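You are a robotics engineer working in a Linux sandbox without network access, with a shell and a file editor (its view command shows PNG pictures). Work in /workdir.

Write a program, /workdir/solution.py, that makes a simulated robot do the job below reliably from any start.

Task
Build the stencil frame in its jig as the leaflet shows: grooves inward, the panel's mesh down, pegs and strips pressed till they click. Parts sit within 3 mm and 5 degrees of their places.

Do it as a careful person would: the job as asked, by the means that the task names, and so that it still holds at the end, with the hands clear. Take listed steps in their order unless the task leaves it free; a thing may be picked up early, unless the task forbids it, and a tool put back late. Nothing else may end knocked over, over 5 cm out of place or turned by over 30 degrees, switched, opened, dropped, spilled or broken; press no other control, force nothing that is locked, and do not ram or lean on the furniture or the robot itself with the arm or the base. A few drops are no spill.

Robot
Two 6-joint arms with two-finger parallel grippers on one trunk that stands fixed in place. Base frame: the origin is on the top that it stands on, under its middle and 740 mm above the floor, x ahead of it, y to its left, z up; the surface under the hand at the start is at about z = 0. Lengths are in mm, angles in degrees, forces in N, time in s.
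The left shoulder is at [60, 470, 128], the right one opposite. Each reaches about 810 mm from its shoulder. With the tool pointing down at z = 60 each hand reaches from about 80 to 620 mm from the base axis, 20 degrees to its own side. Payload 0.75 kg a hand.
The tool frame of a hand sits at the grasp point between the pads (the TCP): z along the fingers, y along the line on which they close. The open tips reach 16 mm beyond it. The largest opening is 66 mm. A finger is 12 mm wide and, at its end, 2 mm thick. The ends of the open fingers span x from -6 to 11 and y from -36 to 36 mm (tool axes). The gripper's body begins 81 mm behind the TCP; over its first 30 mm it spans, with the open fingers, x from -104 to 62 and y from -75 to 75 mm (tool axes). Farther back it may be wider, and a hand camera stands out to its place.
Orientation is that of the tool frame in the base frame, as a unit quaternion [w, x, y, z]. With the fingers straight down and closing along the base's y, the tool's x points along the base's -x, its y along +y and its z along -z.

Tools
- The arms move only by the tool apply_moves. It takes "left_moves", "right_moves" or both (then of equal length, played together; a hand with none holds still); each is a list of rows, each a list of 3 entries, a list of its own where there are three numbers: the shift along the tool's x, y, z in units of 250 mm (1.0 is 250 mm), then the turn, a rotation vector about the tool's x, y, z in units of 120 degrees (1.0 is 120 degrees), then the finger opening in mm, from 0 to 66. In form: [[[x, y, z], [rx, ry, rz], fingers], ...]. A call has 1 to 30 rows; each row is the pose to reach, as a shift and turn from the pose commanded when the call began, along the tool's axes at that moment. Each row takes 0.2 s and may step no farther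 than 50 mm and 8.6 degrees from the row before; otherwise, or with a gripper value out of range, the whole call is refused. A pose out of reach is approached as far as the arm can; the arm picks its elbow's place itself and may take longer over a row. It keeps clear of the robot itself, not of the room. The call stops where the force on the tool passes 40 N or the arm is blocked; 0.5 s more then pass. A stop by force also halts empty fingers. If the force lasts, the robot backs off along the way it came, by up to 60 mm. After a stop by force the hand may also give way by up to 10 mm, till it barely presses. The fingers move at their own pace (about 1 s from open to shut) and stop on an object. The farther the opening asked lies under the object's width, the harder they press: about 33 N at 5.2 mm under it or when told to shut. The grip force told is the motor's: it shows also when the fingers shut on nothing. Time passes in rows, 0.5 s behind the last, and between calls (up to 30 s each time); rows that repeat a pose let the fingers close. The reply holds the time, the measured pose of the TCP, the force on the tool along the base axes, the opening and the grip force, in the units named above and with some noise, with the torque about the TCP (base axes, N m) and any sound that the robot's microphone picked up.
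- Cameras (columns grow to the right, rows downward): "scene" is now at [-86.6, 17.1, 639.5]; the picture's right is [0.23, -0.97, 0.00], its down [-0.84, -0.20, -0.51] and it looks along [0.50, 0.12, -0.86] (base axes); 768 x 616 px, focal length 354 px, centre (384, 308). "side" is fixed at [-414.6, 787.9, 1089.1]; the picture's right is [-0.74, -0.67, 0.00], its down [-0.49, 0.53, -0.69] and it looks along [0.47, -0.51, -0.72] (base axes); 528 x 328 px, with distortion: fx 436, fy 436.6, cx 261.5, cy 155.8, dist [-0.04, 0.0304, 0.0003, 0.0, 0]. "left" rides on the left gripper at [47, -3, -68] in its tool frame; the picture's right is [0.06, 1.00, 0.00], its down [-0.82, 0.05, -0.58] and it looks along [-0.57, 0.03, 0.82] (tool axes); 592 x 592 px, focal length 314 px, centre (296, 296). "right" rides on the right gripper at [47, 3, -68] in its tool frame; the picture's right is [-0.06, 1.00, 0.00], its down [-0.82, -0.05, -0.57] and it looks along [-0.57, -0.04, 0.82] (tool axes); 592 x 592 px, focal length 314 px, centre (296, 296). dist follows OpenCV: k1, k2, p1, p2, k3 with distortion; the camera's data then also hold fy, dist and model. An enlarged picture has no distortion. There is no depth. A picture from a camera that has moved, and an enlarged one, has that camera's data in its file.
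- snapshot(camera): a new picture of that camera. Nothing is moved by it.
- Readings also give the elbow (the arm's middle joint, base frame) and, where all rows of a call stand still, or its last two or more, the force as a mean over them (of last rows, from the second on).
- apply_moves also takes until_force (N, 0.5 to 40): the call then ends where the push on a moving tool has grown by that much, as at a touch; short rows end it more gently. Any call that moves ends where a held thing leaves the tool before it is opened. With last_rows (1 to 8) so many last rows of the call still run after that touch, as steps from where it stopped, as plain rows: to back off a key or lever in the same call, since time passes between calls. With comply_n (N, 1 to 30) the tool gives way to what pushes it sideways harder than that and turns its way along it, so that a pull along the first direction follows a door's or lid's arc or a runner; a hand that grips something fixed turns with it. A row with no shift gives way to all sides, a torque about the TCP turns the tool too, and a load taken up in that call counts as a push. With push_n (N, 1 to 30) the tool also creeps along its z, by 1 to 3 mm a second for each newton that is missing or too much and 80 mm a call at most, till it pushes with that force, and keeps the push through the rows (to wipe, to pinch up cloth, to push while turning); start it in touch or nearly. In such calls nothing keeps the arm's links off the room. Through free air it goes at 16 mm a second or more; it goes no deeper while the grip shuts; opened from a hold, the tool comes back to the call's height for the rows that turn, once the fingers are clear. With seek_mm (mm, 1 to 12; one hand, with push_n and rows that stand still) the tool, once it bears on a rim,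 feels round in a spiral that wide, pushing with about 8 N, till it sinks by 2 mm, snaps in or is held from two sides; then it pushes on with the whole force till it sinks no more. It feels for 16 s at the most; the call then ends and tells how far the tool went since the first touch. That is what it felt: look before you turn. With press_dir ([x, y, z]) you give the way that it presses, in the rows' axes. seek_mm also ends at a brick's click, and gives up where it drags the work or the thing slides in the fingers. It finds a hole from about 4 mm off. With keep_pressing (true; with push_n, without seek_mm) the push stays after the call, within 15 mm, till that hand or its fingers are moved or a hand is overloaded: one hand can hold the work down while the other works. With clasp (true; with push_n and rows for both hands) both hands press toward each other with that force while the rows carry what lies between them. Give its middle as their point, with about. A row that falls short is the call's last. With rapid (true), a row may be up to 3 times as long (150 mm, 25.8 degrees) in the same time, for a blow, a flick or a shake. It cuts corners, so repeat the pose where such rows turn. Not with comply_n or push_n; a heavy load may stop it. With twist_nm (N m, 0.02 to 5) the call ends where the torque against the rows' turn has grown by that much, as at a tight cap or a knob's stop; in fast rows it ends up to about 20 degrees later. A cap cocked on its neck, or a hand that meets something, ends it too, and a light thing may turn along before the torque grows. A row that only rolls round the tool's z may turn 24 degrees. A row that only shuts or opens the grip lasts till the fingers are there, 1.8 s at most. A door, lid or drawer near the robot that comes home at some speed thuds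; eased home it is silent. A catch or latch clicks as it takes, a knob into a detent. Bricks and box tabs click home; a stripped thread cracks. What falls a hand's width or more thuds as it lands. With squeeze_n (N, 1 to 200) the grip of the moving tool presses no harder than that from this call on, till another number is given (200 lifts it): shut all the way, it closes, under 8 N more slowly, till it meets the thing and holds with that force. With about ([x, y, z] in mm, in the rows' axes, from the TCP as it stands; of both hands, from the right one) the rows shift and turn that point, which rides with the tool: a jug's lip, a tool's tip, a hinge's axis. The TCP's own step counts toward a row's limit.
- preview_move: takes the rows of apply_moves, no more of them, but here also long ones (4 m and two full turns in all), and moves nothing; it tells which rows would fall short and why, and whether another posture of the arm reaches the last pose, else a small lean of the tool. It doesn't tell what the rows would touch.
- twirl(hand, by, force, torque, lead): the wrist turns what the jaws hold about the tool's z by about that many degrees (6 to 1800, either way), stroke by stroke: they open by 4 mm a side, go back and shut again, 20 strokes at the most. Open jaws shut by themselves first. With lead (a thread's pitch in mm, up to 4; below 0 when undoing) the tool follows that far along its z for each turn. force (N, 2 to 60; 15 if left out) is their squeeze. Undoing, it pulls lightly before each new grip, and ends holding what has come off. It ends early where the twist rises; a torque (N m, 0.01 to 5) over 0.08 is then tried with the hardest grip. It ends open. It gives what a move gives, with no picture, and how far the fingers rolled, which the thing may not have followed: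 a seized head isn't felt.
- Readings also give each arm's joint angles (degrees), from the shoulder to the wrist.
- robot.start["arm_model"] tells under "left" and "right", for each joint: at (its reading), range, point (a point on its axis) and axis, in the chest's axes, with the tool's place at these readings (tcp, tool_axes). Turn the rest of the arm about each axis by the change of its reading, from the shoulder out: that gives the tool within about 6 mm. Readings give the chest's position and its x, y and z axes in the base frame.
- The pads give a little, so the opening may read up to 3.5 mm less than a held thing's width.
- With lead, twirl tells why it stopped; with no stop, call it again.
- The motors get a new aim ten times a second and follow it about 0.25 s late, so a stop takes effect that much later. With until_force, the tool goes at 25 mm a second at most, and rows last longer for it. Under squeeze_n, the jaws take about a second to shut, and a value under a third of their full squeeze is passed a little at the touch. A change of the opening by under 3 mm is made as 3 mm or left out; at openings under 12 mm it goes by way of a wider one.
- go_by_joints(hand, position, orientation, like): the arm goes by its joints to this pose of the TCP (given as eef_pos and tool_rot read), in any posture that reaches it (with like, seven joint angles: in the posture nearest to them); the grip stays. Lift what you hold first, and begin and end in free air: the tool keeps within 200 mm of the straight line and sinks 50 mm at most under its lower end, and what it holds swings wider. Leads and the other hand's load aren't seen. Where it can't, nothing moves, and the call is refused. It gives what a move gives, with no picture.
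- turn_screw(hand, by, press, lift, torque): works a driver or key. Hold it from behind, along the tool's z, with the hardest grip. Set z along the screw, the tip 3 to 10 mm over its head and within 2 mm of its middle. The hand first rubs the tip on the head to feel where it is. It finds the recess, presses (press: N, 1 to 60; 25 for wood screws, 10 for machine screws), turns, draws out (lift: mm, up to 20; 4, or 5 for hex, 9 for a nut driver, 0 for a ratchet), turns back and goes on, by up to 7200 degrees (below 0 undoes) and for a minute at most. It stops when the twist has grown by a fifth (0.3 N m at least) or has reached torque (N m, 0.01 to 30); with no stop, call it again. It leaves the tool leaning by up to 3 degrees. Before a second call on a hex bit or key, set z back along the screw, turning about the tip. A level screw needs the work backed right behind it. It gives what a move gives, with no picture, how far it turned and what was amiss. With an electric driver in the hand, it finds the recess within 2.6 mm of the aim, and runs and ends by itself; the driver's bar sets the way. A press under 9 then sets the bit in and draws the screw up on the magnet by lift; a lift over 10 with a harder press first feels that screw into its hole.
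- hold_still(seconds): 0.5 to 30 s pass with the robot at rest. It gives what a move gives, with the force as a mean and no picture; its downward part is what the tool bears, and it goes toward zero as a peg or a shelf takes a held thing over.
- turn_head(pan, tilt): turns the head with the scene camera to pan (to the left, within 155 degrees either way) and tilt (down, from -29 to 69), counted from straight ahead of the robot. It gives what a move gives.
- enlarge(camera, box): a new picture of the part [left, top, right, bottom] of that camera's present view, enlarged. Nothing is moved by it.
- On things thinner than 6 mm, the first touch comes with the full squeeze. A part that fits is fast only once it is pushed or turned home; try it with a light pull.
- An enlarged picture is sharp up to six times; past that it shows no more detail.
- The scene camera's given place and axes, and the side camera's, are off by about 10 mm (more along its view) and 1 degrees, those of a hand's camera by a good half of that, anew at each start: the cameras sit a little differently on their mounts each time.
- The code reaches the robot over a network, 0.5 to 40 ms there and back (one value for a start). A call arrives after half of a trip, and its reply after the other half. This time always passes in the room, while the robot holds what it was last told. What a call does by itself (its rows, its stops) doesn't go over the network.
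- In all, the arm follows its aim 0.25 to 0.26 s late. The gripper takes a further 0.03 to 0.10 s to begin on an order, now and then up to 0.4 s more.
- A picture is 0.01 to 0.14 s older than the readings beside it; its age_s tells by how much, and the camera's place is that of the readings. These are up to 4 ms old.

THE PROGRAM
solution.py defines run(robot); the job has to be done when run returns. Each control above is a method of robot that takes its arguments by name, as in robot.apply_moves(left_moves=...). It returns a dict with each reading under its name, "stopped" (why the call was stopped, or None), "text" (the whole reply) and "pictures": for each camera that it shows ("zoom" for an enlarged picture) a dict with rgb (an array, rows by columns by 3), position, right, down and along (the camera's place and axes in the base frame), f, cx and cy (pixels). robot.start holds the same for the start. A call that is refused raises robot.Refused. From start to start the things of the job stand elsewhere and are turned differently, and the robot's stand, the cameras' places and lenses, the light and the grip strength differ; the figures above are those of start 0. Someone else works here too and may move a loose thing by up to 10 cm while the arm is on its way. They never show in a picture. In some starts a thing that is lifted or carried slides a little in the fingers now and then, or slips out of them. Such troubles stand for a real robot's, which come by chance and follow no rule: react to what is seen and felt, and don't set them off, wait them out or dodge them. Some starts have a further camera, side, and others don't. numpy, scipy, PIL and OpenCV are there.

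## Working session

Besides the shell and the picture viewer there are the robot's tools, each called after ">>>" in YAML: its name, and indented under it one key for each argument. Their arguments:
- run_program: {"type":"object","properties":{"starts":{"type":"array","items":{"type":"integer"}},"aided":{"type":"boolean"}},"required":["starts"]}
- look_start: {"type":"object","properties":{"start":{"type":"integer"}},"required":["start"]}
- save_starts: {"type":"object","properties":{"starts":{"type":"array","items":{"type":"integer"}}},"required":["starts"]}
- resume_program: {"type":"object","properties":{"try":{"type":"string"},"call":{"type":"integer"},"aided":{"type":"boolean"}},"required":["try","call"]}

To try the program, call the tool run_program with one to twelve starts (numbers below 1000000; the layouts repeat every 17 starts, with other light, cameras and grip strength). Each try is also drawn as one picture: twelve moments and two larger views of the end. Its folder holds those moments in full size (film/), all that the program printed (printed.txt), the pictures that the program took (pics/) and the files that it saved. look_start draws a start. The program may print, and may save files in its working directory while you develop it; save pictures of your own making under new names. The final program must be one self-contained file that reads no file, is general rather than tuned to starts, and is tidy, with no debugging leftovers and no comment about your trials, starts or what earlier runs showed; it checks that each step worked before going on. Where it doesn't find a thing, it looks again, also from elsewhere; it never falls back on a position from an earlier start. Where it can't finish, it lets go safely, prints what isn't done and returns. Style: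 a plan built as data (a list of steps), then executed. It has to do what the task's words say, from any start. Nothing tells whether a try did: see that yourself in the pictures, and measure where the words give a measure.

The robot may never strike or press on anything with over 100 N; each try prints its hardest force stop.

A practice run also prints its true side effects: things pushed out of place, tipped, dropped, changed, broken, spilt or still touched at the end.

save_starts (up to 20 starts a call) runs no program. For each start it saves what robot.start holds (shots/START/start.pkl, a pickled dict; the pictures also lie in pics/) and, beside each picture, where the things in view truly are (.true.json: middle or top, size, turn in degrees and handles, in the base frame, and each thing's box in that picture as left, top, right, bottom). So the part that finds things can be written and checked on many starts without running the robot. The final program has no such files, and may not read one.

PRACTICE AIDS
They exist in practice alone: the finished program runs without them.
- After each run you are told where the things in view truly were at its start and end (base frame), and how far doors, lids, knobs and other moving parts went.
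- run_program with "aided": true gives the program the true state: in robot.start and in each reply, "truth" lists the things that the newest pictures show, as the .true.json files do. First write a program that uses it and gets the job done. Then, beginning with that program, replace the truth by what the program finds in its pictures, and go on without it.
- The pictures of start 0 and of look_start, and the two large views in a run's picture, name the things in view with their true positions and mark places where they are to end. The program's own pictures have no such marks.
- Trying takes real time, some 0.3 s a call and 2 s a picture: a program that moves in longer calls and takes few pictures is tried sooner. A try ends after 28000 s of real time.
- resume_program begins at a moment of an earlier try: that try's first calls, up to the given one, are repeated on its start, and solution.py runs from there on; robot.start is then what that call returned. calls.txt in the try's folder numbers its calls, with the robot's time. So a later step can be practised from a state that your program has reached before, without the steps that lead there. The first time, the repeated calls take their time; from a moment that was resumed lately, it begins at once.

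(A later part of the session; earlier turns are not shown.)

```bash
mkdir -p /workdir/dev /workdir/exp; cd /workdir; cat > dev/kin0.py <<'E'
import numpy as np, pickle, time
from scipy.spatial.transform import Rotation as Rot
def rv(v): return Rot.from_rotvec(np.asarray(v,float),degrees=True).as_matrix()
def lg(R): return Rot.from_matrix(R).as_rotvec(degrees=True)
def T(R=None,p=(0,0,0)):
    M=np.eye(4); M[:3,3]=p
    if R is not None: M[:3,:3]=R
    return M
def inv(M): return T(M[:3,:3].T,-M[:3,:3].T@M[:3,3])
def Rx(a): return rv([a,0,0])
def Ry(a): return rv([0,a,0])
def Rz(a): return rv([0,0,a])
DOWN=np.diag([-1.,1,-1])
SH={'left':np.array([60,470,128.]),'right':np.array([60,-470,128.])}
SG={'left':np.array([-1,1,1,-1,1,-1.]),'right':np.ones(6)}
L3=199.74
def fk(h,q):
    R1=Rz(q[0]); R2=R1@Ry(q[1]); R3=R2@Ry(q[2]); R=R3@Rz(q[3])@Ry(q[4])@Rz(q[5])
    return T(R,SH[h]+R2@[59.55,0,300]+R3@[0,0,300]+R@[0,0,L3])
def ik(h,M,flip=False):
    w=M[:3,3]-L3*M[:3,2]-SH[h]
    q0=np.degrees(np.arctan2(w[1],w[0])); r=np.hypot(w[0],w[1]); d=np.hypot(r,w[2]); a=np.hypot(59.55,300); off=np.degrees(np.arctan2(59.55,300))
    c=(d*d-a*a-9e4)/(600*a)
    if abs(c)>1: return None
    e=np.arccos(c); s=np.degrees(np.arctan2(r,w[2])-np.arctan2(300*np.sin(e),a+300*c))
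    q1=s-off; q2=np.degrees(e)+off
    W=(Rz(q0)@Ry(q1+q2)).T@M[:3,:3]
    sg=-1 if flip else 1
    q4=sg*np.degrees(np.arccos(np.clip(W[2,2],-1,1))); q3=np.degrees(np.arctan2(sg*W[1,2],sg*W[0,2])); q5=np.degrees(np.arctan2(sg*W[2,1],-sg*W[2,0]))
    return np.array([q0,q1,q2,q3,q4,q5])
def readq(r,h): return np.delete(np.array(r[h+'_joint angles']),2)*SG[h]
def readT(r,h):
    q=r[h+'_tool_rot']; return T(Rot.from_quat([q[1],q[2],q[3],q[0]]).as_matrix(),r[h+'_eef_pos'])
def quat(R):
    q=Rot.from_matrix(R).as_quat(); return [float(q[3]),float(q[0]),float(q[1]),float(q[2])]
class Bot:
    def __init__(s,robot):
        s.r=robot; s.last=robot.start; s.cmd={h:readT(robot.start,h) for h in SH}; s.g={h:66 for h in SH}; s.log=[]
    def goj(s,h,M,q=None):
        if q is None: q=ik(h,M)
        like=list(map(float,np.insert(q*SG[h],2,0)))
        r=s.r.go_by_joints(hand=h,position=list(map(float,M[:3,3])),orientation=quat(M[:3,:3]),like=like)
        s.cmd[h]=M.copy(); s.last=r; s.rec('goj',h); return r
    def rec(s,k,h,**kw): s.log.append(dict(kind=k,h=h,cmd={a:b.copy() for a,b in s.cmd.items()},r={a:b for a,b in s.last.items() if a not in('pictures','text')},**kw))
    def rows(s,h,Ms,g=None,**kw):
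        if g is not None: s.g[h]=g
        I=inv(s.cmd[h]); rows=[]
        for M in Ms:
            D=I@M; rows.append([list(map(float,D[:3,3]/250)),list(map(float,lg(D[:3,:3])/120)),float(s.g[h])])
        r=s.r.apply_moves(**{h+'_moves':rows},**kw); s.cmd[h]=Ms[-1].copy(); s.last=r; s.rec('rows',h); return r
    def line(s,h,M,step=40,ang=8,g=None,hold=0,**kw):
        A=s.cmd[h]; w=lg(A[:3,:3].T@M[:3,:3]); d=M[:3,3]-A[:3,3]
        n=int(max(1,np.ceil(np.linalg.norm(d)/step),np.ceil(np.linalg.norm(w)/ang)))
        Ms=[T(A[:3,:3]@rv(w*(i+1)/n),A[:3,3]+d*(i+1)/n) for i in range(n)]+[M]*hold
        for i in range(0,len(Ms),30): r=s.rows(h,Ms[i:i+30],g,**kw)
        return r
    def snap(s,cam,box=None,tag=''):
        r=s.r.snapshot(camera=cam) if box is None else s.r.enlarge(camera=cam,box=[float(b) for b in box])
        p=r['pictures'][cam if box is None else 'zoom']
        s.rec('pic',cam,pic={a:b for a,b in p.items()},tag=tag,truth=r.get('truth')); return p
    def save(s,n='log.pkl'): pickle.dump(s.log,open(n,'wb'))
E
cat > solution.py <<'E'
import sys; sys.path.insert(0,'/workdir/dev')
from kin0 import *
def run(robot):
    t0=time.time(); print('t0',t0)
    b=Bot(robot); rng=np.random.default_rng(0)
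    b.goj('left',T(Rz(60)@DOWN,[330,620,260]))
    for M in (T(DOWN,[330,-250,130]),T(Rz(40)@DOWN,[420,-60,130])):
        h='right'; q0=ik(h,M); b.goj(h,M); q=q0.copy(); v=rng.choice([-1,1],6)
        amp=np.array([.8,1.,1.,2.,2,2.5])
        for i in range(60):
            q=q+v*amp*rng.uniform(.1,.3,6)
            v=np.where(q-q0>amp,-1,np.where(q-q0<-amp,1,v))
            b.rows(h,[fk(h,q)])
    b.save(); print('t1',time.time())
E
```

```text
(no output)
```

>>> run_program:
  starts: [0,1,3,4]

```text
start 0: the program ran to its end; ended at 95 s after 123 calls; force stops 0; side effects: none; picture: runs/005_start0/film.png
truly, at the start (base frame, mm): long frame bar middle [233.0, 467.0, 19.0], turned 97.0 degrees; short frame bar middle [448.0, -215.0, 19.0], turned -90.0 degrees; long frame bar middle [299.0, 380.0, 19.0], turned -90.0 degrees; short frame bar middle [510.0, -215.0, 19.0], turned -90.0 degrees; stencil panel middle [501.0, 436.0, 19.0], turned -39.0 degrees; corner peg middle [153.0, -102.0, 9.0], turned 139.0 degrees; corner peg middle [142.0, -178.0, 9.0], turned -147.0 degrees; corner peg middle [243.0, -349.0, 18.0], turned 122.0 degrees; corner peg middle [295.0, -289.0, 25.0], turned -106.0 degrees; locking strip middle [295.0, -155.0, 21.0], turned -90.0 degrees; locking strip middle [348.0, -357.0, 18.0], turned 144.0 degrees; locking strip middle [342.0, -155.0, 21.0], turned -90.0 degrees; locking strip middle [593.0, -218.0, 9.0], turned -170.0 degrees; locking strip middle [166.0, -326.0, 9.0], turned 2.0 degrees; locking strip middle [389.0, -275.0, 21.0], turned -90.0 degrees; frame jig middle [370.0, 80.0, 21.0], turned -90.0 degrees
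truly, at the end (base frame, mm): long frame bar middle [233.0, 467.0, 19.0], turned 97.0 degrees; short frame bar middle [448.0, -215.0, 19.0], turned -90.0 degrees; long frame bar middle [299.0, 380.0, 19.0], turned -90.0 degrees; short frame bar middle [510.0, -215.0, 19.0], turned -90.0 degrees; stencil panel middle [501.0, 436.0, 19.0], turned -39.0 degrees; corner peg middle [153.0, -102.0, 9.0], turned 139.0 degrees; corner peg middle [142.0, -178.0, 9.0], turned -147.0 degrees; corner peg middle [243.0, -349.0, 18.0], turned 122.0 degrees; corner peg middle [295.0, -289.0, 25.0], turned -106.0 degrees; locking strip middle [295.0, -155.0, 21.0], turned -90.0 degrees; locking strip middle [348.0, -357.0, 18.0], turned 144.0 degrees; locking strip middle [342.0, -155.0, 21.0], turned -90.0 degrees; locking strip middle [593.0, -218.0, 9.0], turned -170.0 degrees; locking strip middle [166.0, -326.0, 9.0], turned 2.0 degrees; locking strip middle [389.0, -275.0, 21.0], turned -90.0 degrees; frame parts board middle [370.0, 80.0, 12.0], turned -90.0 degrees
t0 1798936466.1735291
t1 1798936575.2803571

start 1: the program ran to its end; ended at 97 s after 123 calls; force stops 0; side effects: none; picture: runs/005_start1/film.png
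truly, at the start (base frame, mm): long frame bar middle [239.0, 458.0, 19.0], turned -85.0 degrees; short frame bar middle [448.0, -215.0, 19.0], turned -90.0 degrees; long frame bar middle [299.0, 380.0, 19.0], turned -90.0 degrees; short frame bar middle [581.0, -224.0, 15.0], turned 22.0 degrees; stencil panel middle [518.0, 430.0, 19.0], turned 80.0 degrees; corner peg middle [269.0, -129.0, 18.0], turned -43.0 degrees; corner peg middle [192.0, -283.0, 9.0], turned 162.0 degrees; corner peg middle [363.0, -300.0, 18.0], turned -23.0 degrees; corner peg middle [166.0, -363.0, 9.0], turned -22.0 degrees; locking strip middle [134.0, -151.0, 9.0], turned -11.0 degrees; locking strip middle [295.0, -275.0, 21.0], turned -90.0 degrees; locking strip middle [365.0, -125.0, 18.0], turned -86.0 degrees; locking strip middle [305.0, -390.0, 8.0], turned 124.0 degrees; locking strip middle [392.0, -370.0, 15.0], turned 46.0 degrees; locking strip middle [168.0, -251.0, 9.0], turned -89.0 degrees; frame jig middle [370.0, 80.0, 21.0], turned -90.0 degrees
truly, at the end (base frame, mm): long frame bar middle [239.0, 458.0, 19.0], turned -85.0 degrees; short frame bar middle [448.0, -215.0, 19.0], turned -90.0 degrees; long frame bar middle [299.0, 380.0, 19.0], turned -90.0 degrees; short frame bar middle [581.0, -224.0, 15.0], turned 22.0 degrees; stencil panel middle [518.0, 430.0, 19.0], turned 80.0 degrees; corner peg middle [269.0, -129.0, 18.0], turned -43.0 degrees; corner peg middle [192.0, -283.0, 9.0], turned 162.0 degrees; corner peg middle [363.0, -300.0, 18.0], turned -23.0 degrees; corner peg middle [166.0, -363.0, 9.0], turned -22.0 degrees; locking strip middle [134.0, -151.0, 9.0], turned -11.0 degrees; locking strip middle [295.0, -275.0, 21.0], turned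 -90.0 degrees; locking strip middle [365.0, -125.0, 18.0], turned -86.0 degrees; locking strip middle [305.0, -390.0, 8.0], turned 124.0 degrees; locking strip middle [392.0, -370.0, 15.0], turned 46.0 degrees; locking strip middle [168.0, -251.0, 9.0], turned -89.0 degrees; frame parts board middle [370.0, 80.0, 12.0], turned -90.0 degrees
t0 1798936469.082855
t1 1798936581.8018112

start 3: the program ran to its end; ended at 95 s after 123 calls; force stops 0; side effects: none; picture: runs/005_start3/film.png
truly, at the start (base frame, mm): long frame bar middle [136.0, 291.0, 16.0], turned -160.0 degrees; short frame bar middle [448.0, -265.0, 19.0], turned -90.0 degrees; long frame bar middle [299.0, 330.0, 19.0], turned -90.0 degrees; short frame bar middle [510.0, -265.0, 19.0], turned -90.0 degrees; stencil panel middle [476.0, 333.0, 19.0], turned -3.0 degrees; corner peg middle [201.0, -110.0, 12.0], turned -167.0 degrees; corner peg middle [469.0, -398.0, 18.0], turned 150.0 degrees; corner peg middle [271.0, -450.0, 9.0], turned -92.0 degrees; corner peg middle [236.0, -427.0, 15.0], turned -13.0 degrees; locking strip middle [295.0, -205.0, 21.0], turned -90.0 degrees; locking strip middle [340.0, -442.0, 8.0], turned 133.0 degrees; locking strip middle [158.0, -235.0, 9.0], turned 25.0 degrees; locking strip middle [342.0, -325.0, 21.0], turned -90.0 degrees; locking strip middle [576.0, -248.0, 9.0], turned 91.0 degrees; locking strip middle [158.0, -358.0, 9.0], turned 9.0 degrees; frame jig middle [370.0, 30.0, 21.0], turned -90.0 degrees
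truly, at the end (base frame, mm): long frame bar middle [136.0, 291.0, 16.0], turned -160.0 degrees; short frame bar middle [448.0, -265.0, 19.0], turned -90.0 degrees; long frame bar middle [299.0, 330.0, 19.0], turned -90.0 degrees; short frame bar middle [510.0, -265.0, 19.0], turned -90.0 degrees; stencil panel middle [476.0, 333.0, 19.0], turned -3.0 degrees; corner peg middle [201.0, -110.0, 12.0], turned -167.0 degrees; corner peg middle [469.0, -398.0, 18.0], turned 150.0 degrees; corner peg middle [271.0, -450.0, 9.0], turned -92.0 degrees; corner peg middle [236.0, -427.0, 15.0], turned -13.0 degrees; locking strip middle [295.0, -205.0, 21.0], turned -90.0 degrees; locking strip middle [340.0, -442.0, 8.0], turned 133.0 degrees; locking strip middle [158.0, -235.0, 9.0], turned 25.0 degrees; locking strip middle [342.0, -325.0, 21.0], turned -90.0 degrees; locking strip middle [576.0, -248.0, 9.0], turned 91.0 degrees; locking strip middle [158.0, -358.0, 9.0], turned 9.0 degrees; frame jig middle [370.0, 30.0, 21.0], turned -90.0 degrees
t0 1798936467.5668213
t1 1798936580.3093815

start 4: the program ran to its end; ended at 94 s after 123 calls; force stops 0; side effects: none; picture: runs/005_start4/film.png
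truly, at the start (base frame, mm): long frame bar middle [230.0, 356.0, 19.0], turned -91.0 degrees; short frame bar middle [448.0, -265.0, 19.0], turned -90.0 degrees; long frame bar middle [299.0, 330.0, 19.0], turned -90.0 degrees; short frame bar middle [585.0, -229.0, 15.0], turned 12.0 degrees; stencil panel middle [495.0, 328.0, 19.0], turned 178.0 degrees; corner peg middle [159.0, -152.0, 9.0], turned -86.0 degrees; corner peg middle [235.0, -428.0, 9.0], turned -11.0 degrees; corner peg middle [195.0, -228.0, 15.0], turned 71.0 degrees; corner peg middle [164.0, -325.0, 15.0], turned -129.0 degrees; locking strip middle [295.0, -205.0, 21.0], turned -90.0 degrees; locking strip middle [313.0, -385.0, 17.0], turned -95.0 degrees; locking strip middle [523.0, -355.0, 18.0], turned -28.0 degrees; locking strip middle [182.0, -398.0, 9.0], turned 124.0 degrees; locking strip middle [389.0, -205.0, 21.0], turned -90.0 degrees; locking strip middle [313.0, -297.0, 21.0], turned -56.0 degrees; frame jig middle [370.0, 30.0, 21.0], turned -90.0 degrees
truly, at the end (base frame, mm): long frame bar middle [230.0, 356.0, 19.0], turned -91.0 degrees; short frame bar middle [448.0, -265.0, 19.0], turned -90.0 degrees; long frame bar middle [299.0, 330.0, 19.0], turned -90.0 degrees; short frame bar middle [585.0, -229.0, 15.0], turned 12.0 degrees; stencil panel middle [495.0, 328.0, 19.0], turned 178.0 degrees; corner peg middle [159.0, -152.0, 9.0], turned -86.0 degrees; corner peg middle [235.0, -428.0, 9.0], turned -11.0 degrees; corner peg middle [195.0, -228.0, 15.0], turned 71.0 degrees; corner peg middle [164.0, -325.0, 15.0], turned -129.0 degrees; locking strip middle [295.0, -205.0, 21.0], turned -90.0 degrees; locking strip middle [313.0, -385.0, 17.0],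 turned -95.0 degrees; locking strip middle [523.0, -355.0, 18.0], turned -28.0 degrees; locking strip middle [182.0, -398.0, 9.0], turned 124.0 degrees; locking strip middle [389.0, -205.0, 21.0], turned -90.0 degrees; locking strip middle [313.0, -297.0, 21.0], turned -56.0 degrees; frame jig middle [370.0, 30.0, 21.0], turned -90.0 degrees
t0 1798936467.2451699
t1 1798936573.7606
```

```bash
cd /workdir; python3 -c "import matplotlib; print(matplotlib.__version__)"; which gcc cc g++; python3 -c "import numba"; cat > /tmp/a.py <<'E'
import sys; sys.path.insert(0,'/workdir/dev')
from kin0 import *
import cv2
W=np.full((1200,1500,3),255,np.uint8)
for k,s in enumerate((0,1)):
    L=pickle.load(open(f'runs/005_start{s}/log.pkl','rb'))[1:]
    qc=np.array([ik('right',l['cmd']['right']) for l in L]); qm=np.array([ik('right',readT(l['r'],'right')) for l in L]); qr=np.array([readq(l['r'],'right') for l in L])
    print(np.abs(qm-qr).max(0).round(2),(qm-qr).mean(0).round(2))
    for j in range(6):
        for seg in (slice(0,61),slice(61,122)):
            c=qc[seg,j]-qc[seg,j][0]; m=qr[seg,j]-qc[seg,j][0]; x=k*750+np.arange(122)[seg]*6
            sc=[70,60,60,35,35,30][j]
            for y,col in ((c,(255,0,0)),(m,(0,0,255))):
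                pts=np.c_[x,j*200+100-y*sc].astype(np.int32); cv2.polylines(W,[pts],False,col,1)
                for p in pts: cv2.circle(W,tuple(map(int,p)),2,col,-1)
        e=qr[:,j]-qc[:,j]; print(j,[ (np.percentile(e[g],[5,95]).round(2)) for g in (slice(0,61),slice(61,122))])
cv2.imwrite('pics/m.png',W)
E
python3 /tmp/a.py
```

```text
[0.09 0.22 0.36 0.15 0.28 0.23] [-0.   -0.03  0.03 -0.02 -0.05  0.05]
0 [array([-0.27,  0.27]), array([-0.21,  0.21])]
1 [array([0.23, 2.18]), array([0.28, 2.6 ])]
2 [array([-0.27,  0.86]), array([-0.25,  0.98])]
3 [array([-0.28,  0.4 ]), array([-0.34,  0.3 ])]
4 [array([-0.45,  0.47]), array([-0.53,  0.71])]
5 [array([-0.48,  0.34]), array([-0.47,  0.34])]
[0.11 0.21 0.36 0.15 0.27 0.26] [ 0.01 -0.    0.02 -0.02 -0.03  0.05]
0 [array([-0.28,  0.24]), array([-0.28,  0.23])]
1 [array([0.2 , 1.88]), array([0.47, 2.64])]
2 [array([-0.27,  0.73]), array([-0.39,  0.78])]
3 [array([-0.23,  0.32]), array([-0.32,  0.3 ])]
4 [array([-0.44,  0.51]), array([-0.4 ,  0.62])]
5 [array([-0.5,  0.3]), array([-0.42,  0.29])]Traceback (most recent call last):
  File "<string>", line 1, in <module>
    import matplotlib; print(matplotlib.__version__)
    ^^^^^^^^^^^^^^^^^
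ModuleNotFoundError: No module named 'matplotlib'
which: no gcc in (/usr/local/sbin:/usr/local/bin:/usr/sbin:/usr/bin:/sbin:/bin)
which: no cc in (/usr/local/sbin:/usr/local/bin:/usr/sbin:/usr/bin:/sbin:/bin)
which: no g++ in (/usr/local/sbin:/usr/local/bin:/usr/sbin:/usr/bin:/sbin:/bin)
Traceback (most recent call last):
  File "<string>", line 1, in <module>
    import numba
ModuleNotFoundError: No module named 'numba'
```

View /workdir/pics/m.png

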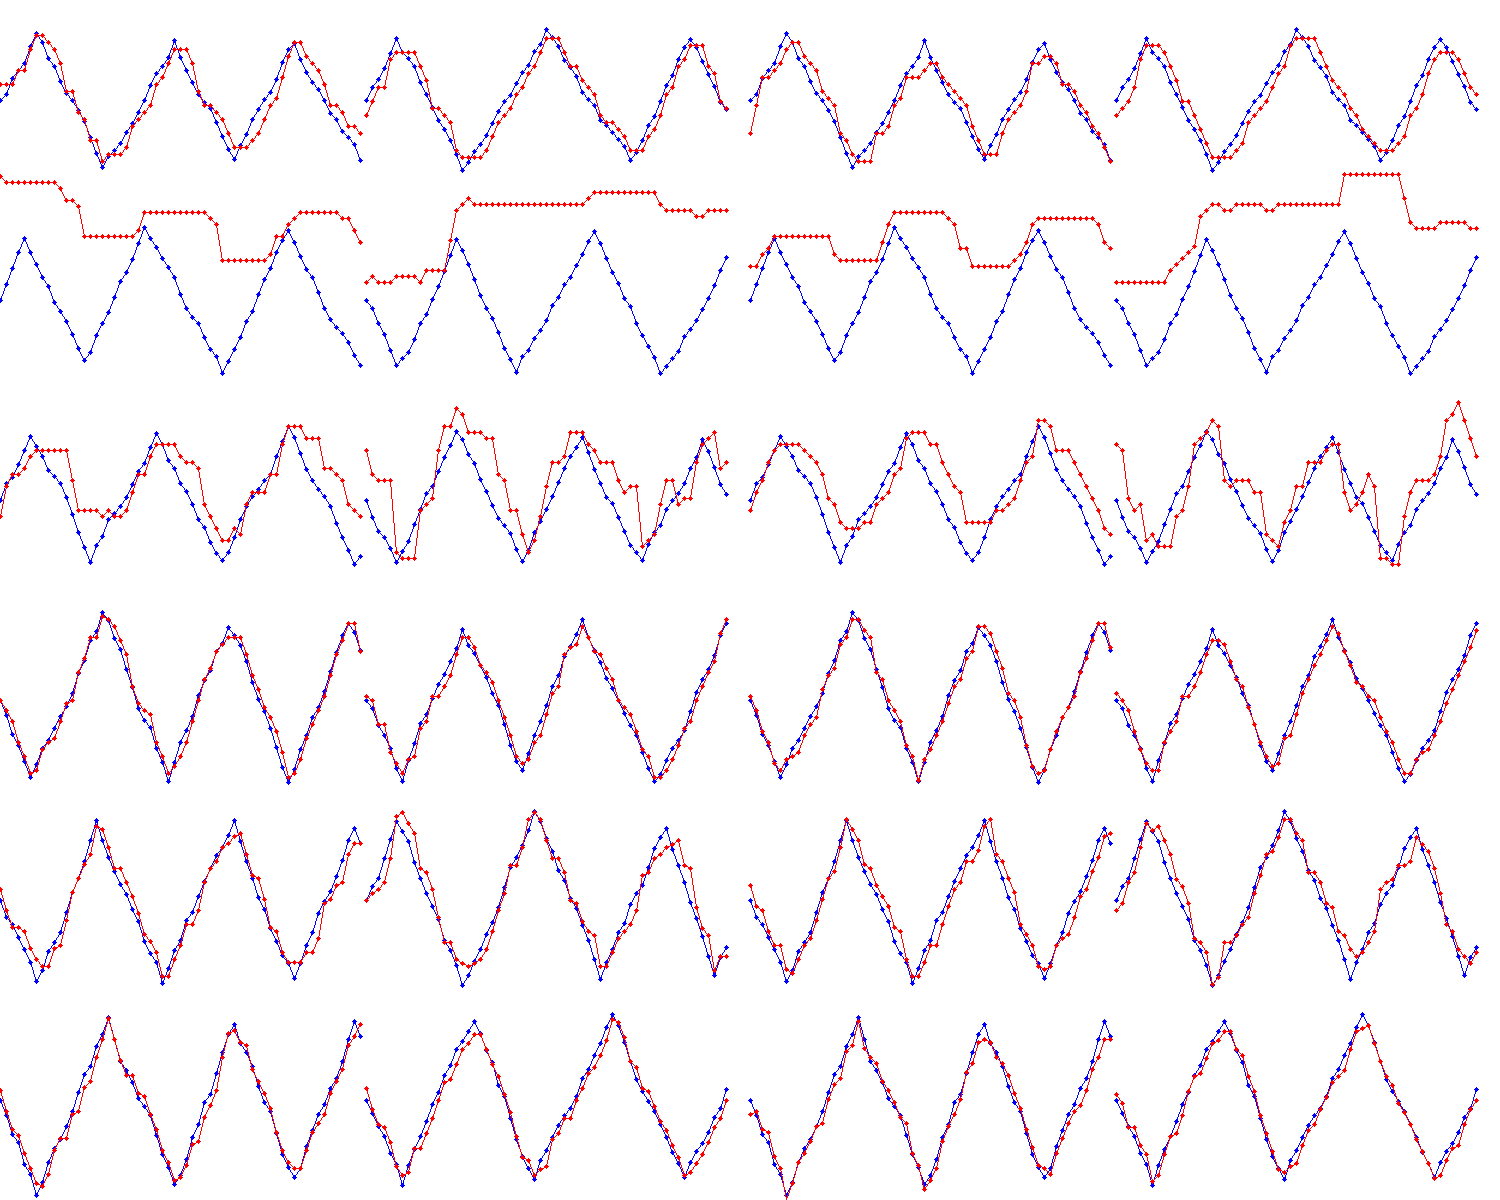

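```bash
cd /workdir; cat > solution.py <<'E'
import sys; sys.path.insert(0,'/workdir/dev')
from kin0 import *
def run(robot):
    b=Bot(robot)
    def view(h,p,yaw,d=45,lean=0,zoom=(148,148,444,444),tag=''):
        R=Rz(yaw)@DOWN@Ry(lean)
        c=np.array([47,0,-68.]); tcp=np.array(p)-R@(c+(82.7+d)*np.array([-.57,0,.82]))
        M=T(R,tcp+[0,0,8])
        U=b.cmd[h].copy(); U[2,3]=max(U[2,3],140); b.line(h,U)
        U=M.copy(); U[2,3]=max(U[2,3],140)
        b.goj(h,U); b.line(h,M)
        b.snap(h,tag=tag)
        if zoom: b.snap(h,zoom,tag=tag)
    b.goj('left',T(Rz(0)@DOWN,[330,420,260]))
    for yaw,lean in ((0,0),(90,0),(45,30)): view('right',[432,-396,9],yaw+12,lean=lean,tag='strip180')
    for yaw,lean in ((7,0),(97,0)): view('right',[366,-228,17],yaw,lean=lean,tag='strip40')
    for yaw,lean in ((13,30),(103,30),(60,0)): view('right',[262,-234,18],yaw,lean=lean,tag='peg',zoom=(196,196,396,396))
    for yaw,lean in ((0,0),(90,0)): view('right',[448,-215,25],yaw,d=100,lean=lean,tag='short',zoom=None)
    for yaw,lean in ((0,0),(90,0)): view('right',[448,-135,25],yaw,lean=lean,tag='shortend')
    for yaw,lean in ((45,0),(135,0),(0,30),(90,0)): view('right',[270,-50,25],yaw,lean=lean,tag='corner')
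    b.line('right',T(b.cmd['right'][:3,:3],[280,-300,200]))
    for yaw,lean in ((0,0),(-90,0),(-150,0)): view('left',[299,270,25],yaw,lean=lean,tag='longend')
    for yaw,lean in ((0,30),): view('left',[299,340,25],yaw,lean=lean,tag='longslot')
    for yaw,lean in ((0,0),(-90,0),(-45,30)): view('left',[380,290,25],yaw,lean=lean,tag='panel')
    b.save()
E
cat > dev/sheet.py <<'E'
import pickle,sys,numpy as np,cv2
def sheet(ims,out='/workdir/pics/m.png',cols=3,w=512,labels=None):
    rows=(len(ims)+cols-1)//cols
    hs=[int(i.shape[0]*w/i.shape[1]) for i in ims]; H=max(hs)
    W=np.zeros((rows*H,cols*w,3),np.uint8)
    for k,i in enumerate(ims):
        t=cv2.resize(np.ascontiguousarray(i),(w,hs[k]),interpolation=cv2.INTER_AREA)
        if labels: cv2.putText(t,str(labels[k]),(4,16),0,.5,(255,255,0),1,cv2.LINE_AA)
        W[k//cols*H:k//cols*H+hs[k],k%cols*w:k%cols*w+w]=t
    cv2.imwrite(out,W[...,::-1])
def pics(run): return [l for l in pickle.load(open(f'/workdir/runs/{run}/log.pkl','rb')) if l['kind']=='pic']
E
```

```text
(no output)
```

>>> run_program:
  starts: [2]

```text
start 2: the program ran to its end; ended at 89 s after 115 calls; force stops 0; side effects: none; picture: runs/006_start2/film.png
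truly, at the start (base frame, mm): long frame bar middle [235.0, 380.0, 19.0], turned -90.0 degrees; short frame bar middle [448.0, -215.0, 19.0], turned -90.0 degrees; long frame bar middle [299.0, 380.0, 19.0], turned -90.0 degrees; short frame bar middle [598.0, -252.0, 10.0], turned -123.0 degrees; stencil panel middle [440.0, 380.0, 19.0], turned -90.0 degrees; corner peg middle [210.0, -134.0, 18.0], turned -85.0 degrees; corner peg middle [205.0, -340.0, 18.0], turned 59.0 degrees; corner peg middle [393.0, -101.0, 18.0], turned -49.0 degrees; corner peg middle [262.0, -234.0, 18.0], turned -77.0 degrees; locking strip middle [159.0, -167.0, 9.0], turned -62.0 degrees; locking strip middle [293.0, -391.0, 9.0], turned 7.0 degrees; locking strip middle [342.0, -155.0, 21.0], turned -90.0 degrees; locking strip middle [366.0, -228.0, 17.0], turned 7.0 degrees; locking strip middle [170.0, -252.0, 9.0], turned 130.0 degrees; locking strip middle [432.0, -396.0, 9.0], turned 12.0 degrees; frame jig middle [370.0, 80.0, 21.0], turned -90.0 degrees
truly, at the end (base frame, mm): long frame bar middle [235.0, 380.0, 19.0], turned -90.0 degrees; short frame bar middle [448.0, -215.0, 19.0], turned -90.0 degrees; long frame bar middle [299.0, 380.0, 19.0], turned -90.0 degrees; short frame bar middle [598.0, -252.0, 10.0], turned -123.0 degrees; stencil panel middle [440.0, 380.0, 19.0], turned -90.0 degrees; corner peg middle [210.0, -134.0, 18.0], turned -85.0 degrees; corner peg middle [205.0, -340.0, 18.0], turned 59.0 degrees; corner peg middle [393.0, -101.0, 18.0], turned -49.0 degrees; corner peg middle [262.0, -234.0, 18.0], turned -77.0 degrees; locking strip middle [159.0, -167.0, 9.0], turned -62.0 degrees; locking strip middle [293.0, -391.0, 9.0], turned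 7.0 degrees; locking strip middle [342.0, -155.0, 21.0], turned -90.0 degrees; locking strip middle [366.0, -228.0, 17.0], turned 7.0 degrees; locking strip middle [170.0, -252.0, 9.0], turned 130.0 degrees; locking strip middle [432.0, -396.0, 9.0], turned 12.0 degrees; frame jig middle [370.0, 80.0, 21.0], turned -90.0 degrees
```

```bash
cd /workdir; python3 -c "
import sys; sys.path.insert(0,'dev')
from sheet import *
P=pics('006_start2'); print([(i,p['tag']) for i,p in enumerate(P)])
ix=[0,1,3,5,7,9,11,13,15]; sheet([P[i]['pic']['rgb'] for i in ix],labels=ix)
ix=[16,19,21,23,27,29,31,33,37,39,41,43]; sheet([P[i]['pic']['rgb'] for i in ix],'pics/m2.png',labels=ix,cols=4,w=400)
"
```

```text
[(0, 'strip180'), (1, 'strip180'), (2, 'strip180'), (3, 'strip180'), (4, 'strip180'), (5, 'strip180'), (6, 'strip40'), (7, 'strip40'), (8, 'strip40'), (9, 'strip40'), (10, 'peg'), (11, 'peg'), (12, 'peg'), (13, 'peg'), (14, 'peg'), (15, 'peg'), (16, 'short'), (17, 'short'), (18, 'shortend'), (19, 'shortend'), (20, 'shortend'), (21, 'shortend'), (22, 'corner'), (23, 'corner'), (24, 'corner'), (25, 'corner'), (26, 'corner'), (27, 'corner'), (28, 'corner'), (29, 'corner'), (30, 'longend'), (31, 'longend'), (32, 'longend'), (33, 'longend'), (34, 'longend'), (35, 'longend'), (36, 'longslot'), (37, 'longslot'), (38, 'panel'), (39, 'panel'), (40, 'panel'), (41, 'panel'), (42, 'panel'), (43, 'panel')]
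```

View /workdir/pics/m.png

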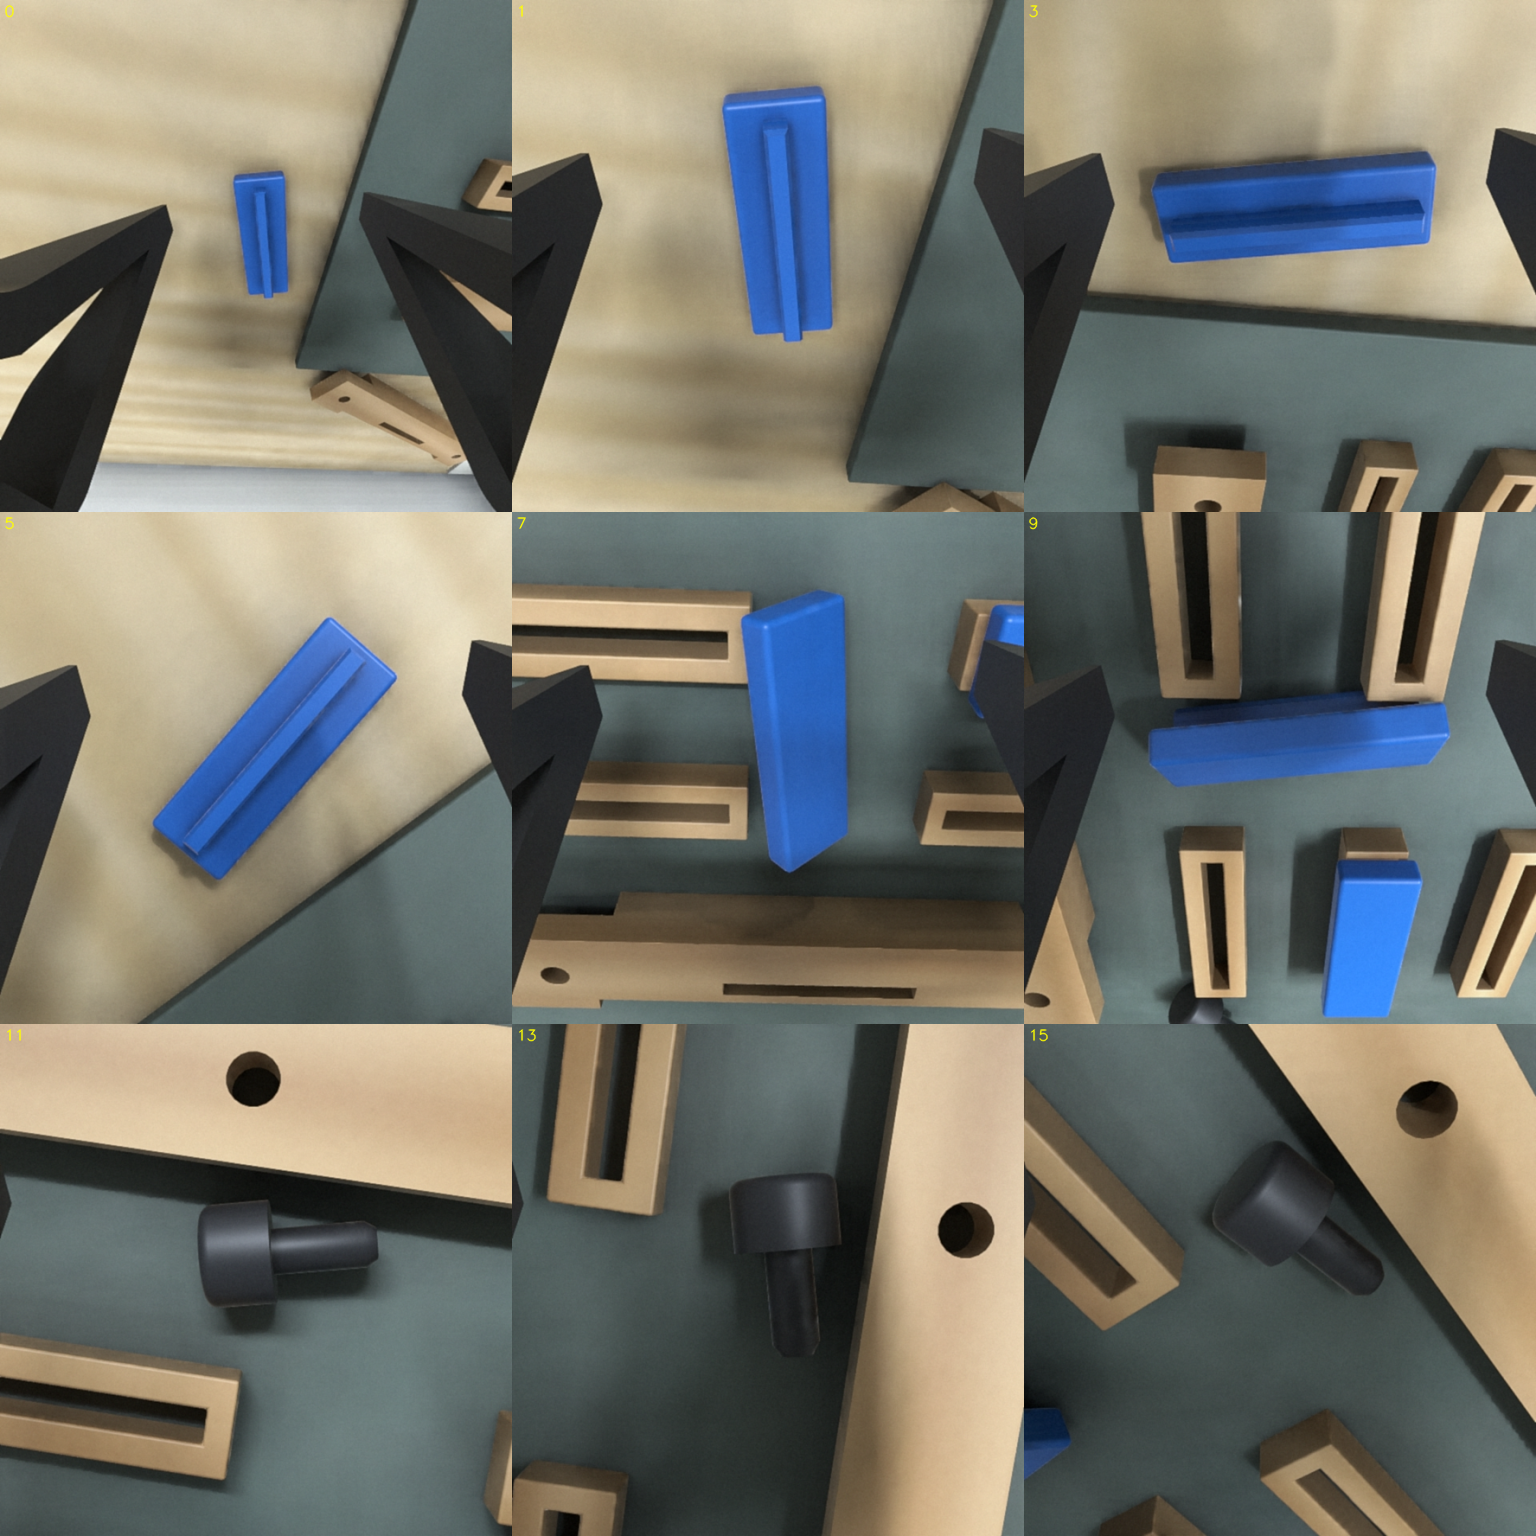

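View /workdir/pics/m2.png

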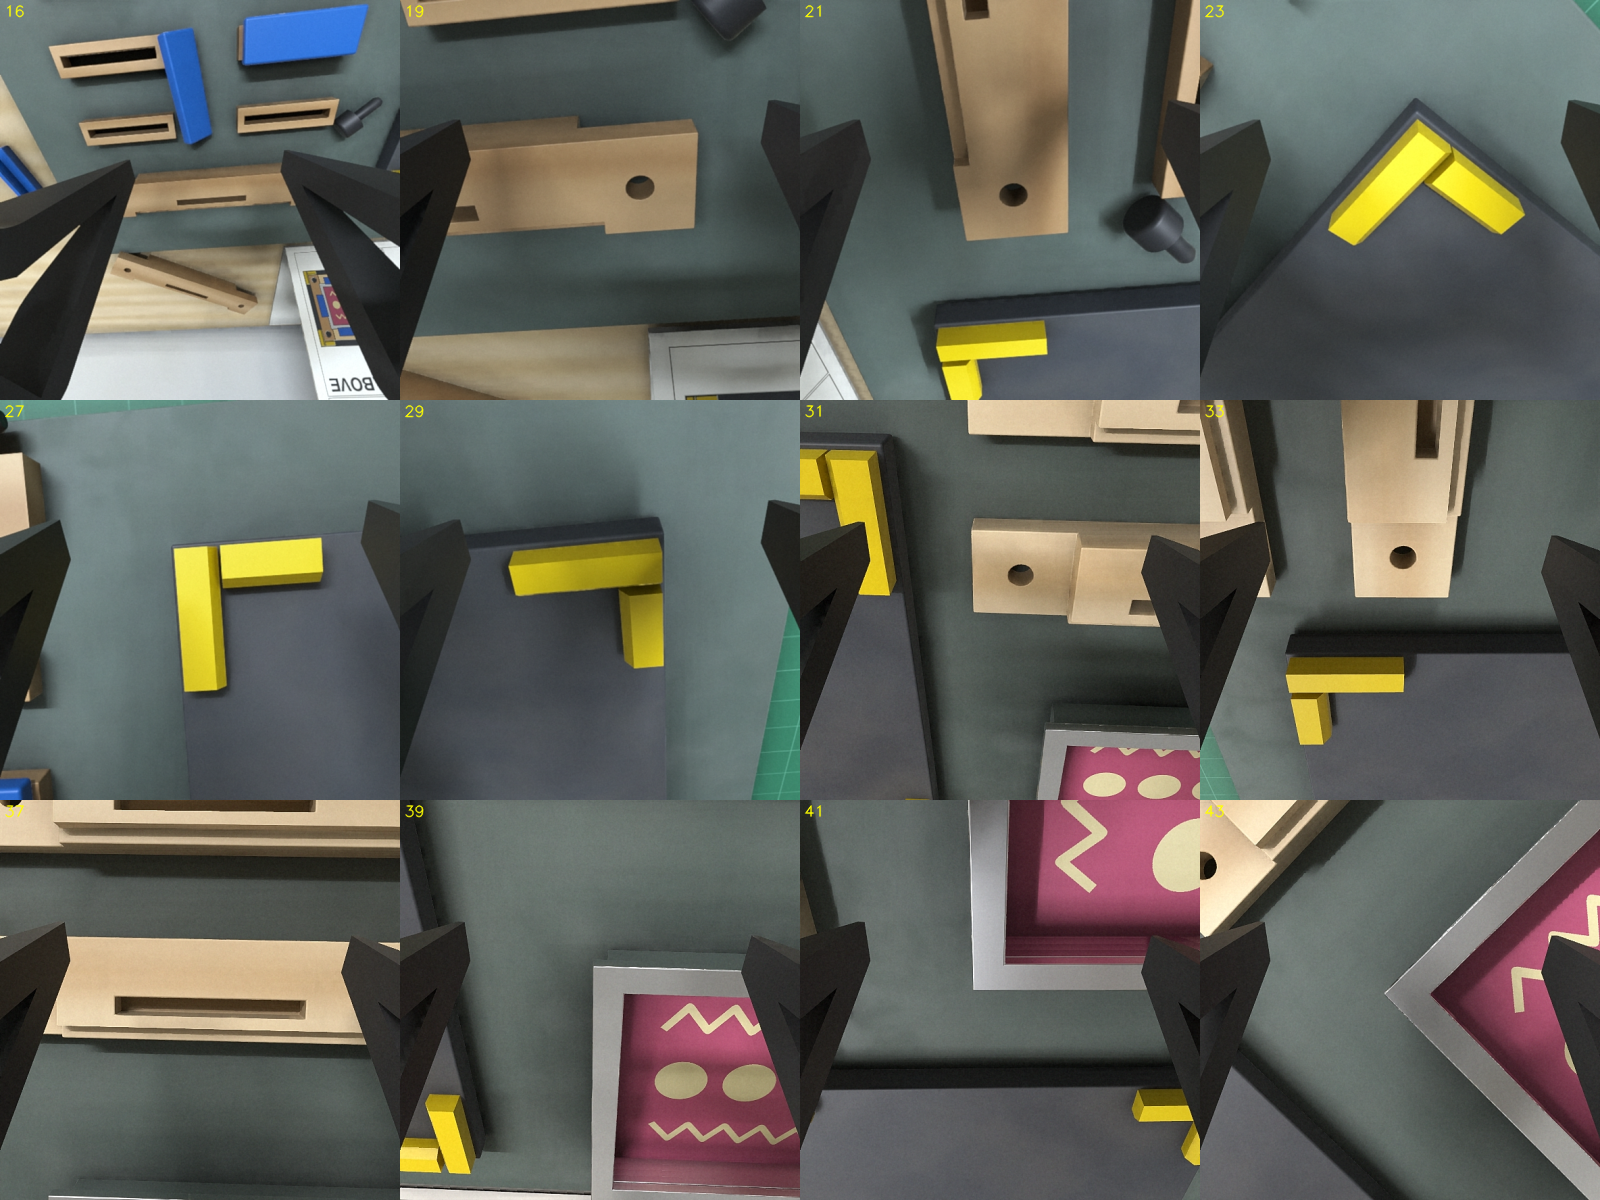

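```bash
cd /workdir; cat > solution.py <<'E'
import sys; sys.path.insert(0,'/workdir/dev')
from kin0 import *
def run(robot):
    b=Bot(robot)
    b.goj('left',T(Rz(0)@DOWN,[330,420,260]))
    b.goj('right',T(Rz(0)@DOWN,[330,-420,260]))
    for h,s in (('left',1),('right',-1)):
        b.goj(h,T(Ry(-35)@DOWN,[560,s*450,400]))
        for g in (66,50,34,23,12,0):
            b.rows(h,[b.cmd[h]]*3,g); b.snap(h,tag='own%d'%g)
            if g in(66,23): b.snap(h,[100,150,400,450] if g==66 else [196,160,396,360],tag='ownz%d'%g)
        b.rows(h,[b.cmd[h]]*3,66)
    # left camera looks at right gripper
    P=np.array([300,-80,230.])
    b.goj('right',T(Rz(0)@DOWN,P))
    R=Rx(-90)@Rz(0)@DOWN   # z along -y
    R=np.c_[[0,0,-1],[1,0,0],[0,-1,0]].astype(float)@Ry(35)
    print(np.linalg.det(R),ik('left',T(R,P+[0,190,30])))
    b.goj('left',T(R,P+[0,190,30]))
    for yaw in (0,45,90,135,180):
        b.line('right',T(Rz(yaw)@DOWN,P),ang=20); b.snap('left',tag='other'); b.snap('left',[196,236,396,436],tag='otherz')
    b.snap('scene',tag='scene')
    # closeness test: giver 45deg, taker 45deg
    P=np.array([280,0,200.])
    b.goj('left',T(Rz(0)@DOWN,[330,300,260]))
    RG=Rx(45)@Rz(-90)@DOWN; RT=Rx(-45)@Rz(-90)@DOWN
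    print(RG.round(2),RT.round(2),ik('right',T(RG,P)),ik('left',T(RT,P)))
    b.goj('right',T(RG,P)); b.rows('right',[b.cmd['right']]*2,8)
    b.goj('left',T(RT,P-RT[:,2]*90)); b.rows('left',[b.cmd['left']]*2,40)
    for d in (70,55,45,35,28,22,16):
        M=T(RT,P-RT[:,2]*d); I=inv(b.cmd['left'])@M
        print(robot.preview_move(left_moves=[[list(I[:3,3]/250),[0,0,0],40]])['text'])
        r=b.line('left',M); print(d,r['stopped'],(inv(readT(r,'left'))@readT(r,'right'))[:3,3].round(1),r['left_ft_force'],r['text'][:100].split('\n')[0])
        if d in (55,16): b.snap('left',tag='ho'); b.snap('right',tag='ho'); b.snap('scene',[234,150,534,390],tag='ho')
    b.save()
E
```

```text
(no output)
```

>>> run_program:
  starts: [2]

```text
start 2: the program ran to its end; ended at 54 s after 77 calls; force stops 0; side effects: none; picture: runs/007_start2/film.png
truly, at the start (base frame, mm): long frame bar middle [235.0, 380.0, 19.0], turned -90.0 degrees; short frame bar middle [448.0, -215.0, 19.0], turned -90.0 degrees; long frame bar middle [299.0, 380.0, 19.0], turned -90.0 degrees; short frame bar middle [598.0, -252.0, 10.0], turned -123.0 degrees; stencil panel middle [440.0, 380.0, 19.0], turned -90.0 degrees; corner peg middle [210.0, -134.0, 18.0], turned -85.0 degrees; corner peg middle [205.0, -340.0, 18.0], turned 59.0 degrees; corner peg middle [393.0, -101.0, 18.0], turned -49.0 degrees; corner peg middle [262.0, -234.0, 18.0], turned -77.0 degrees; locking strip middle [159.0, -167.0, 9.0], turned -62.0 degrees; locking strip middle [293.0, -391.0, 9.0], turned 7.0 degrees; locking strip middle [342.0, -155.0, 21.0], turned -90.0 degrees; locking strip middle [366.0, -228.0, 17.0], turned 7.0 degrees; locking strip middle [170.0, -252.0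, 9.0], turned 130.0 degrees; locking strip middle [432.0, -396.0, 9.0], turned 12.0 degrees; frame jig middle [370.0, 80.0, 21.0], turned -90.0 degrees
truly, at the end (base frame, mm): long frame bar middle [235.0, 380.0, 19.0], turned -90.0 degrees; short frame bar middle [448.0, -215.0, 19.0], turned -90.0 degrees; long frame bar middle [299.0, 380.0, 19.0], turned -90.0 degrees; short frame bar middle [598.0, -252.0, 10.0], turned -123.0 degrees; stencil panel middle [440.0, 380.0, 19.0], turned -90.0 degrees; corner peg middle [210.0, -134.0, 18.0], turned -85.0 degrees; corner peg middle [205.0, -340.0, 18.0], turned 59.0 degrees; corner peg middle [393.0, -101.0, 18.0], turned -49.0 degrees; corner peg middle [262.0, -234.0, 18.0], turned -77.0 degrees; locking strip middle [159.0, -167.0, 9.0], turned -62.0 degrees; locking strip middle [293.0, -391.0, 9.0], turned 7.0 degrees; locking strip middle [342.0, -155.0, 21.0], turned -90.0 degrees; locking strip middle [366.0, -228.0, 17.0], turned 7.0 degrees; locking strip middle [170.0, -252.0, 9.0], turned 130.0 degrees; locking strip middle [432.0, -396.0, 9.0], turned 12.0 degrees; frame jig middle [370.0, 80.0, 21.0], turned -90.0 degrees
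1.0000000000000002 [-39.29211442  -8.23991097 109.55697238 -53.99858733  51.59478085
  75.5594417 ]
[[-0.    1.    0.  ]
 [ 0.71  0.    0.71]
 [ 0.71  0.   -0.71]] [[-0.    1.    0.  ]
 [ 0.71  0.   -0.71]
 [-0.71 -0.   -0.71]] [ 56.210508     8.82507638  95.47002097  36.05835633  41.92098303
 126.23063129] [-56.210508     8.82507638  95.47002097 -36.05835633  41.92098303
  53.76936871]
every row is in reach
70 None [12.9 -0.5 84.3] [2.1, -0.7, 5.7] clock: 49.5
every row is in reach
55 None [11.4  0.7 68.4] [-1.4, 2.2, 1.8] clock: 50.2
every row is in reach
45 None [ 9.1  0.9 56.7] [-4.5, 6.8, -0.2] clock: 51.2
every row is in reach
35 None [ 8.7  1.7 47.4] [-3.8, 5.6, 0.8] clock: 52.0
every row is in reach
28 None [ 6.4  1.4 39.4] [-7.1, 10.2, -3.4] clock: 52.8
every row is in reach
22 None [ 6.7  1.3 33.4] [-6.5, 11.6, -3.4] clock: 53.5
every row is in reach
16 None [ 6.7  2.1 26.9] [-6.3, 11.5, -2.2] clock: 54.3
```

```bash
cd /workdir; python3 -c "
import sys; sys.path.insert(0,'dev')
from sheet import *
P=pics('007_start2'); print([(i,p['tag']) for i,p in enumerate(P)])
g=lambda i:(255*(P[i]['pic']['rgb']/255.)**.6).astype(np.uint8)
ix=[0,1,3,4,7,8,16,17,20,21,24,25,30,31,32,26]; sheet([g(i) for i in ix],labels=ix,cols=4,w=400)
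"
```

```text
[(0, 'own66'), (1, 'ownz66'), (2, 'own50'), (3, 'own34'), (4, 'own23'), (5, 'ownz23'), (6, 'own12'), (7, 'own0'), (8, 'own66'), (9, 'ownz66'), (10, 'own50'), (11, 'own34'), (12, 'own23'), (13, 'ownz23'), (14, 'own12'), (15, 'own0'), (16, 'other'), (17, 'otherz'), (18, 'other'), (19, 'otherz'), (20, 'other'), (21, 'otherz'), (22, 'other'), (23, 'otherz'), (24, 'other'), (25, 'otherz'), (26, 'scene'), (27, 'ho'), (28, 'ho'), (29, 'ho'), (30, 'ho'), (31, 'ho'), (32, 'ho')]
```

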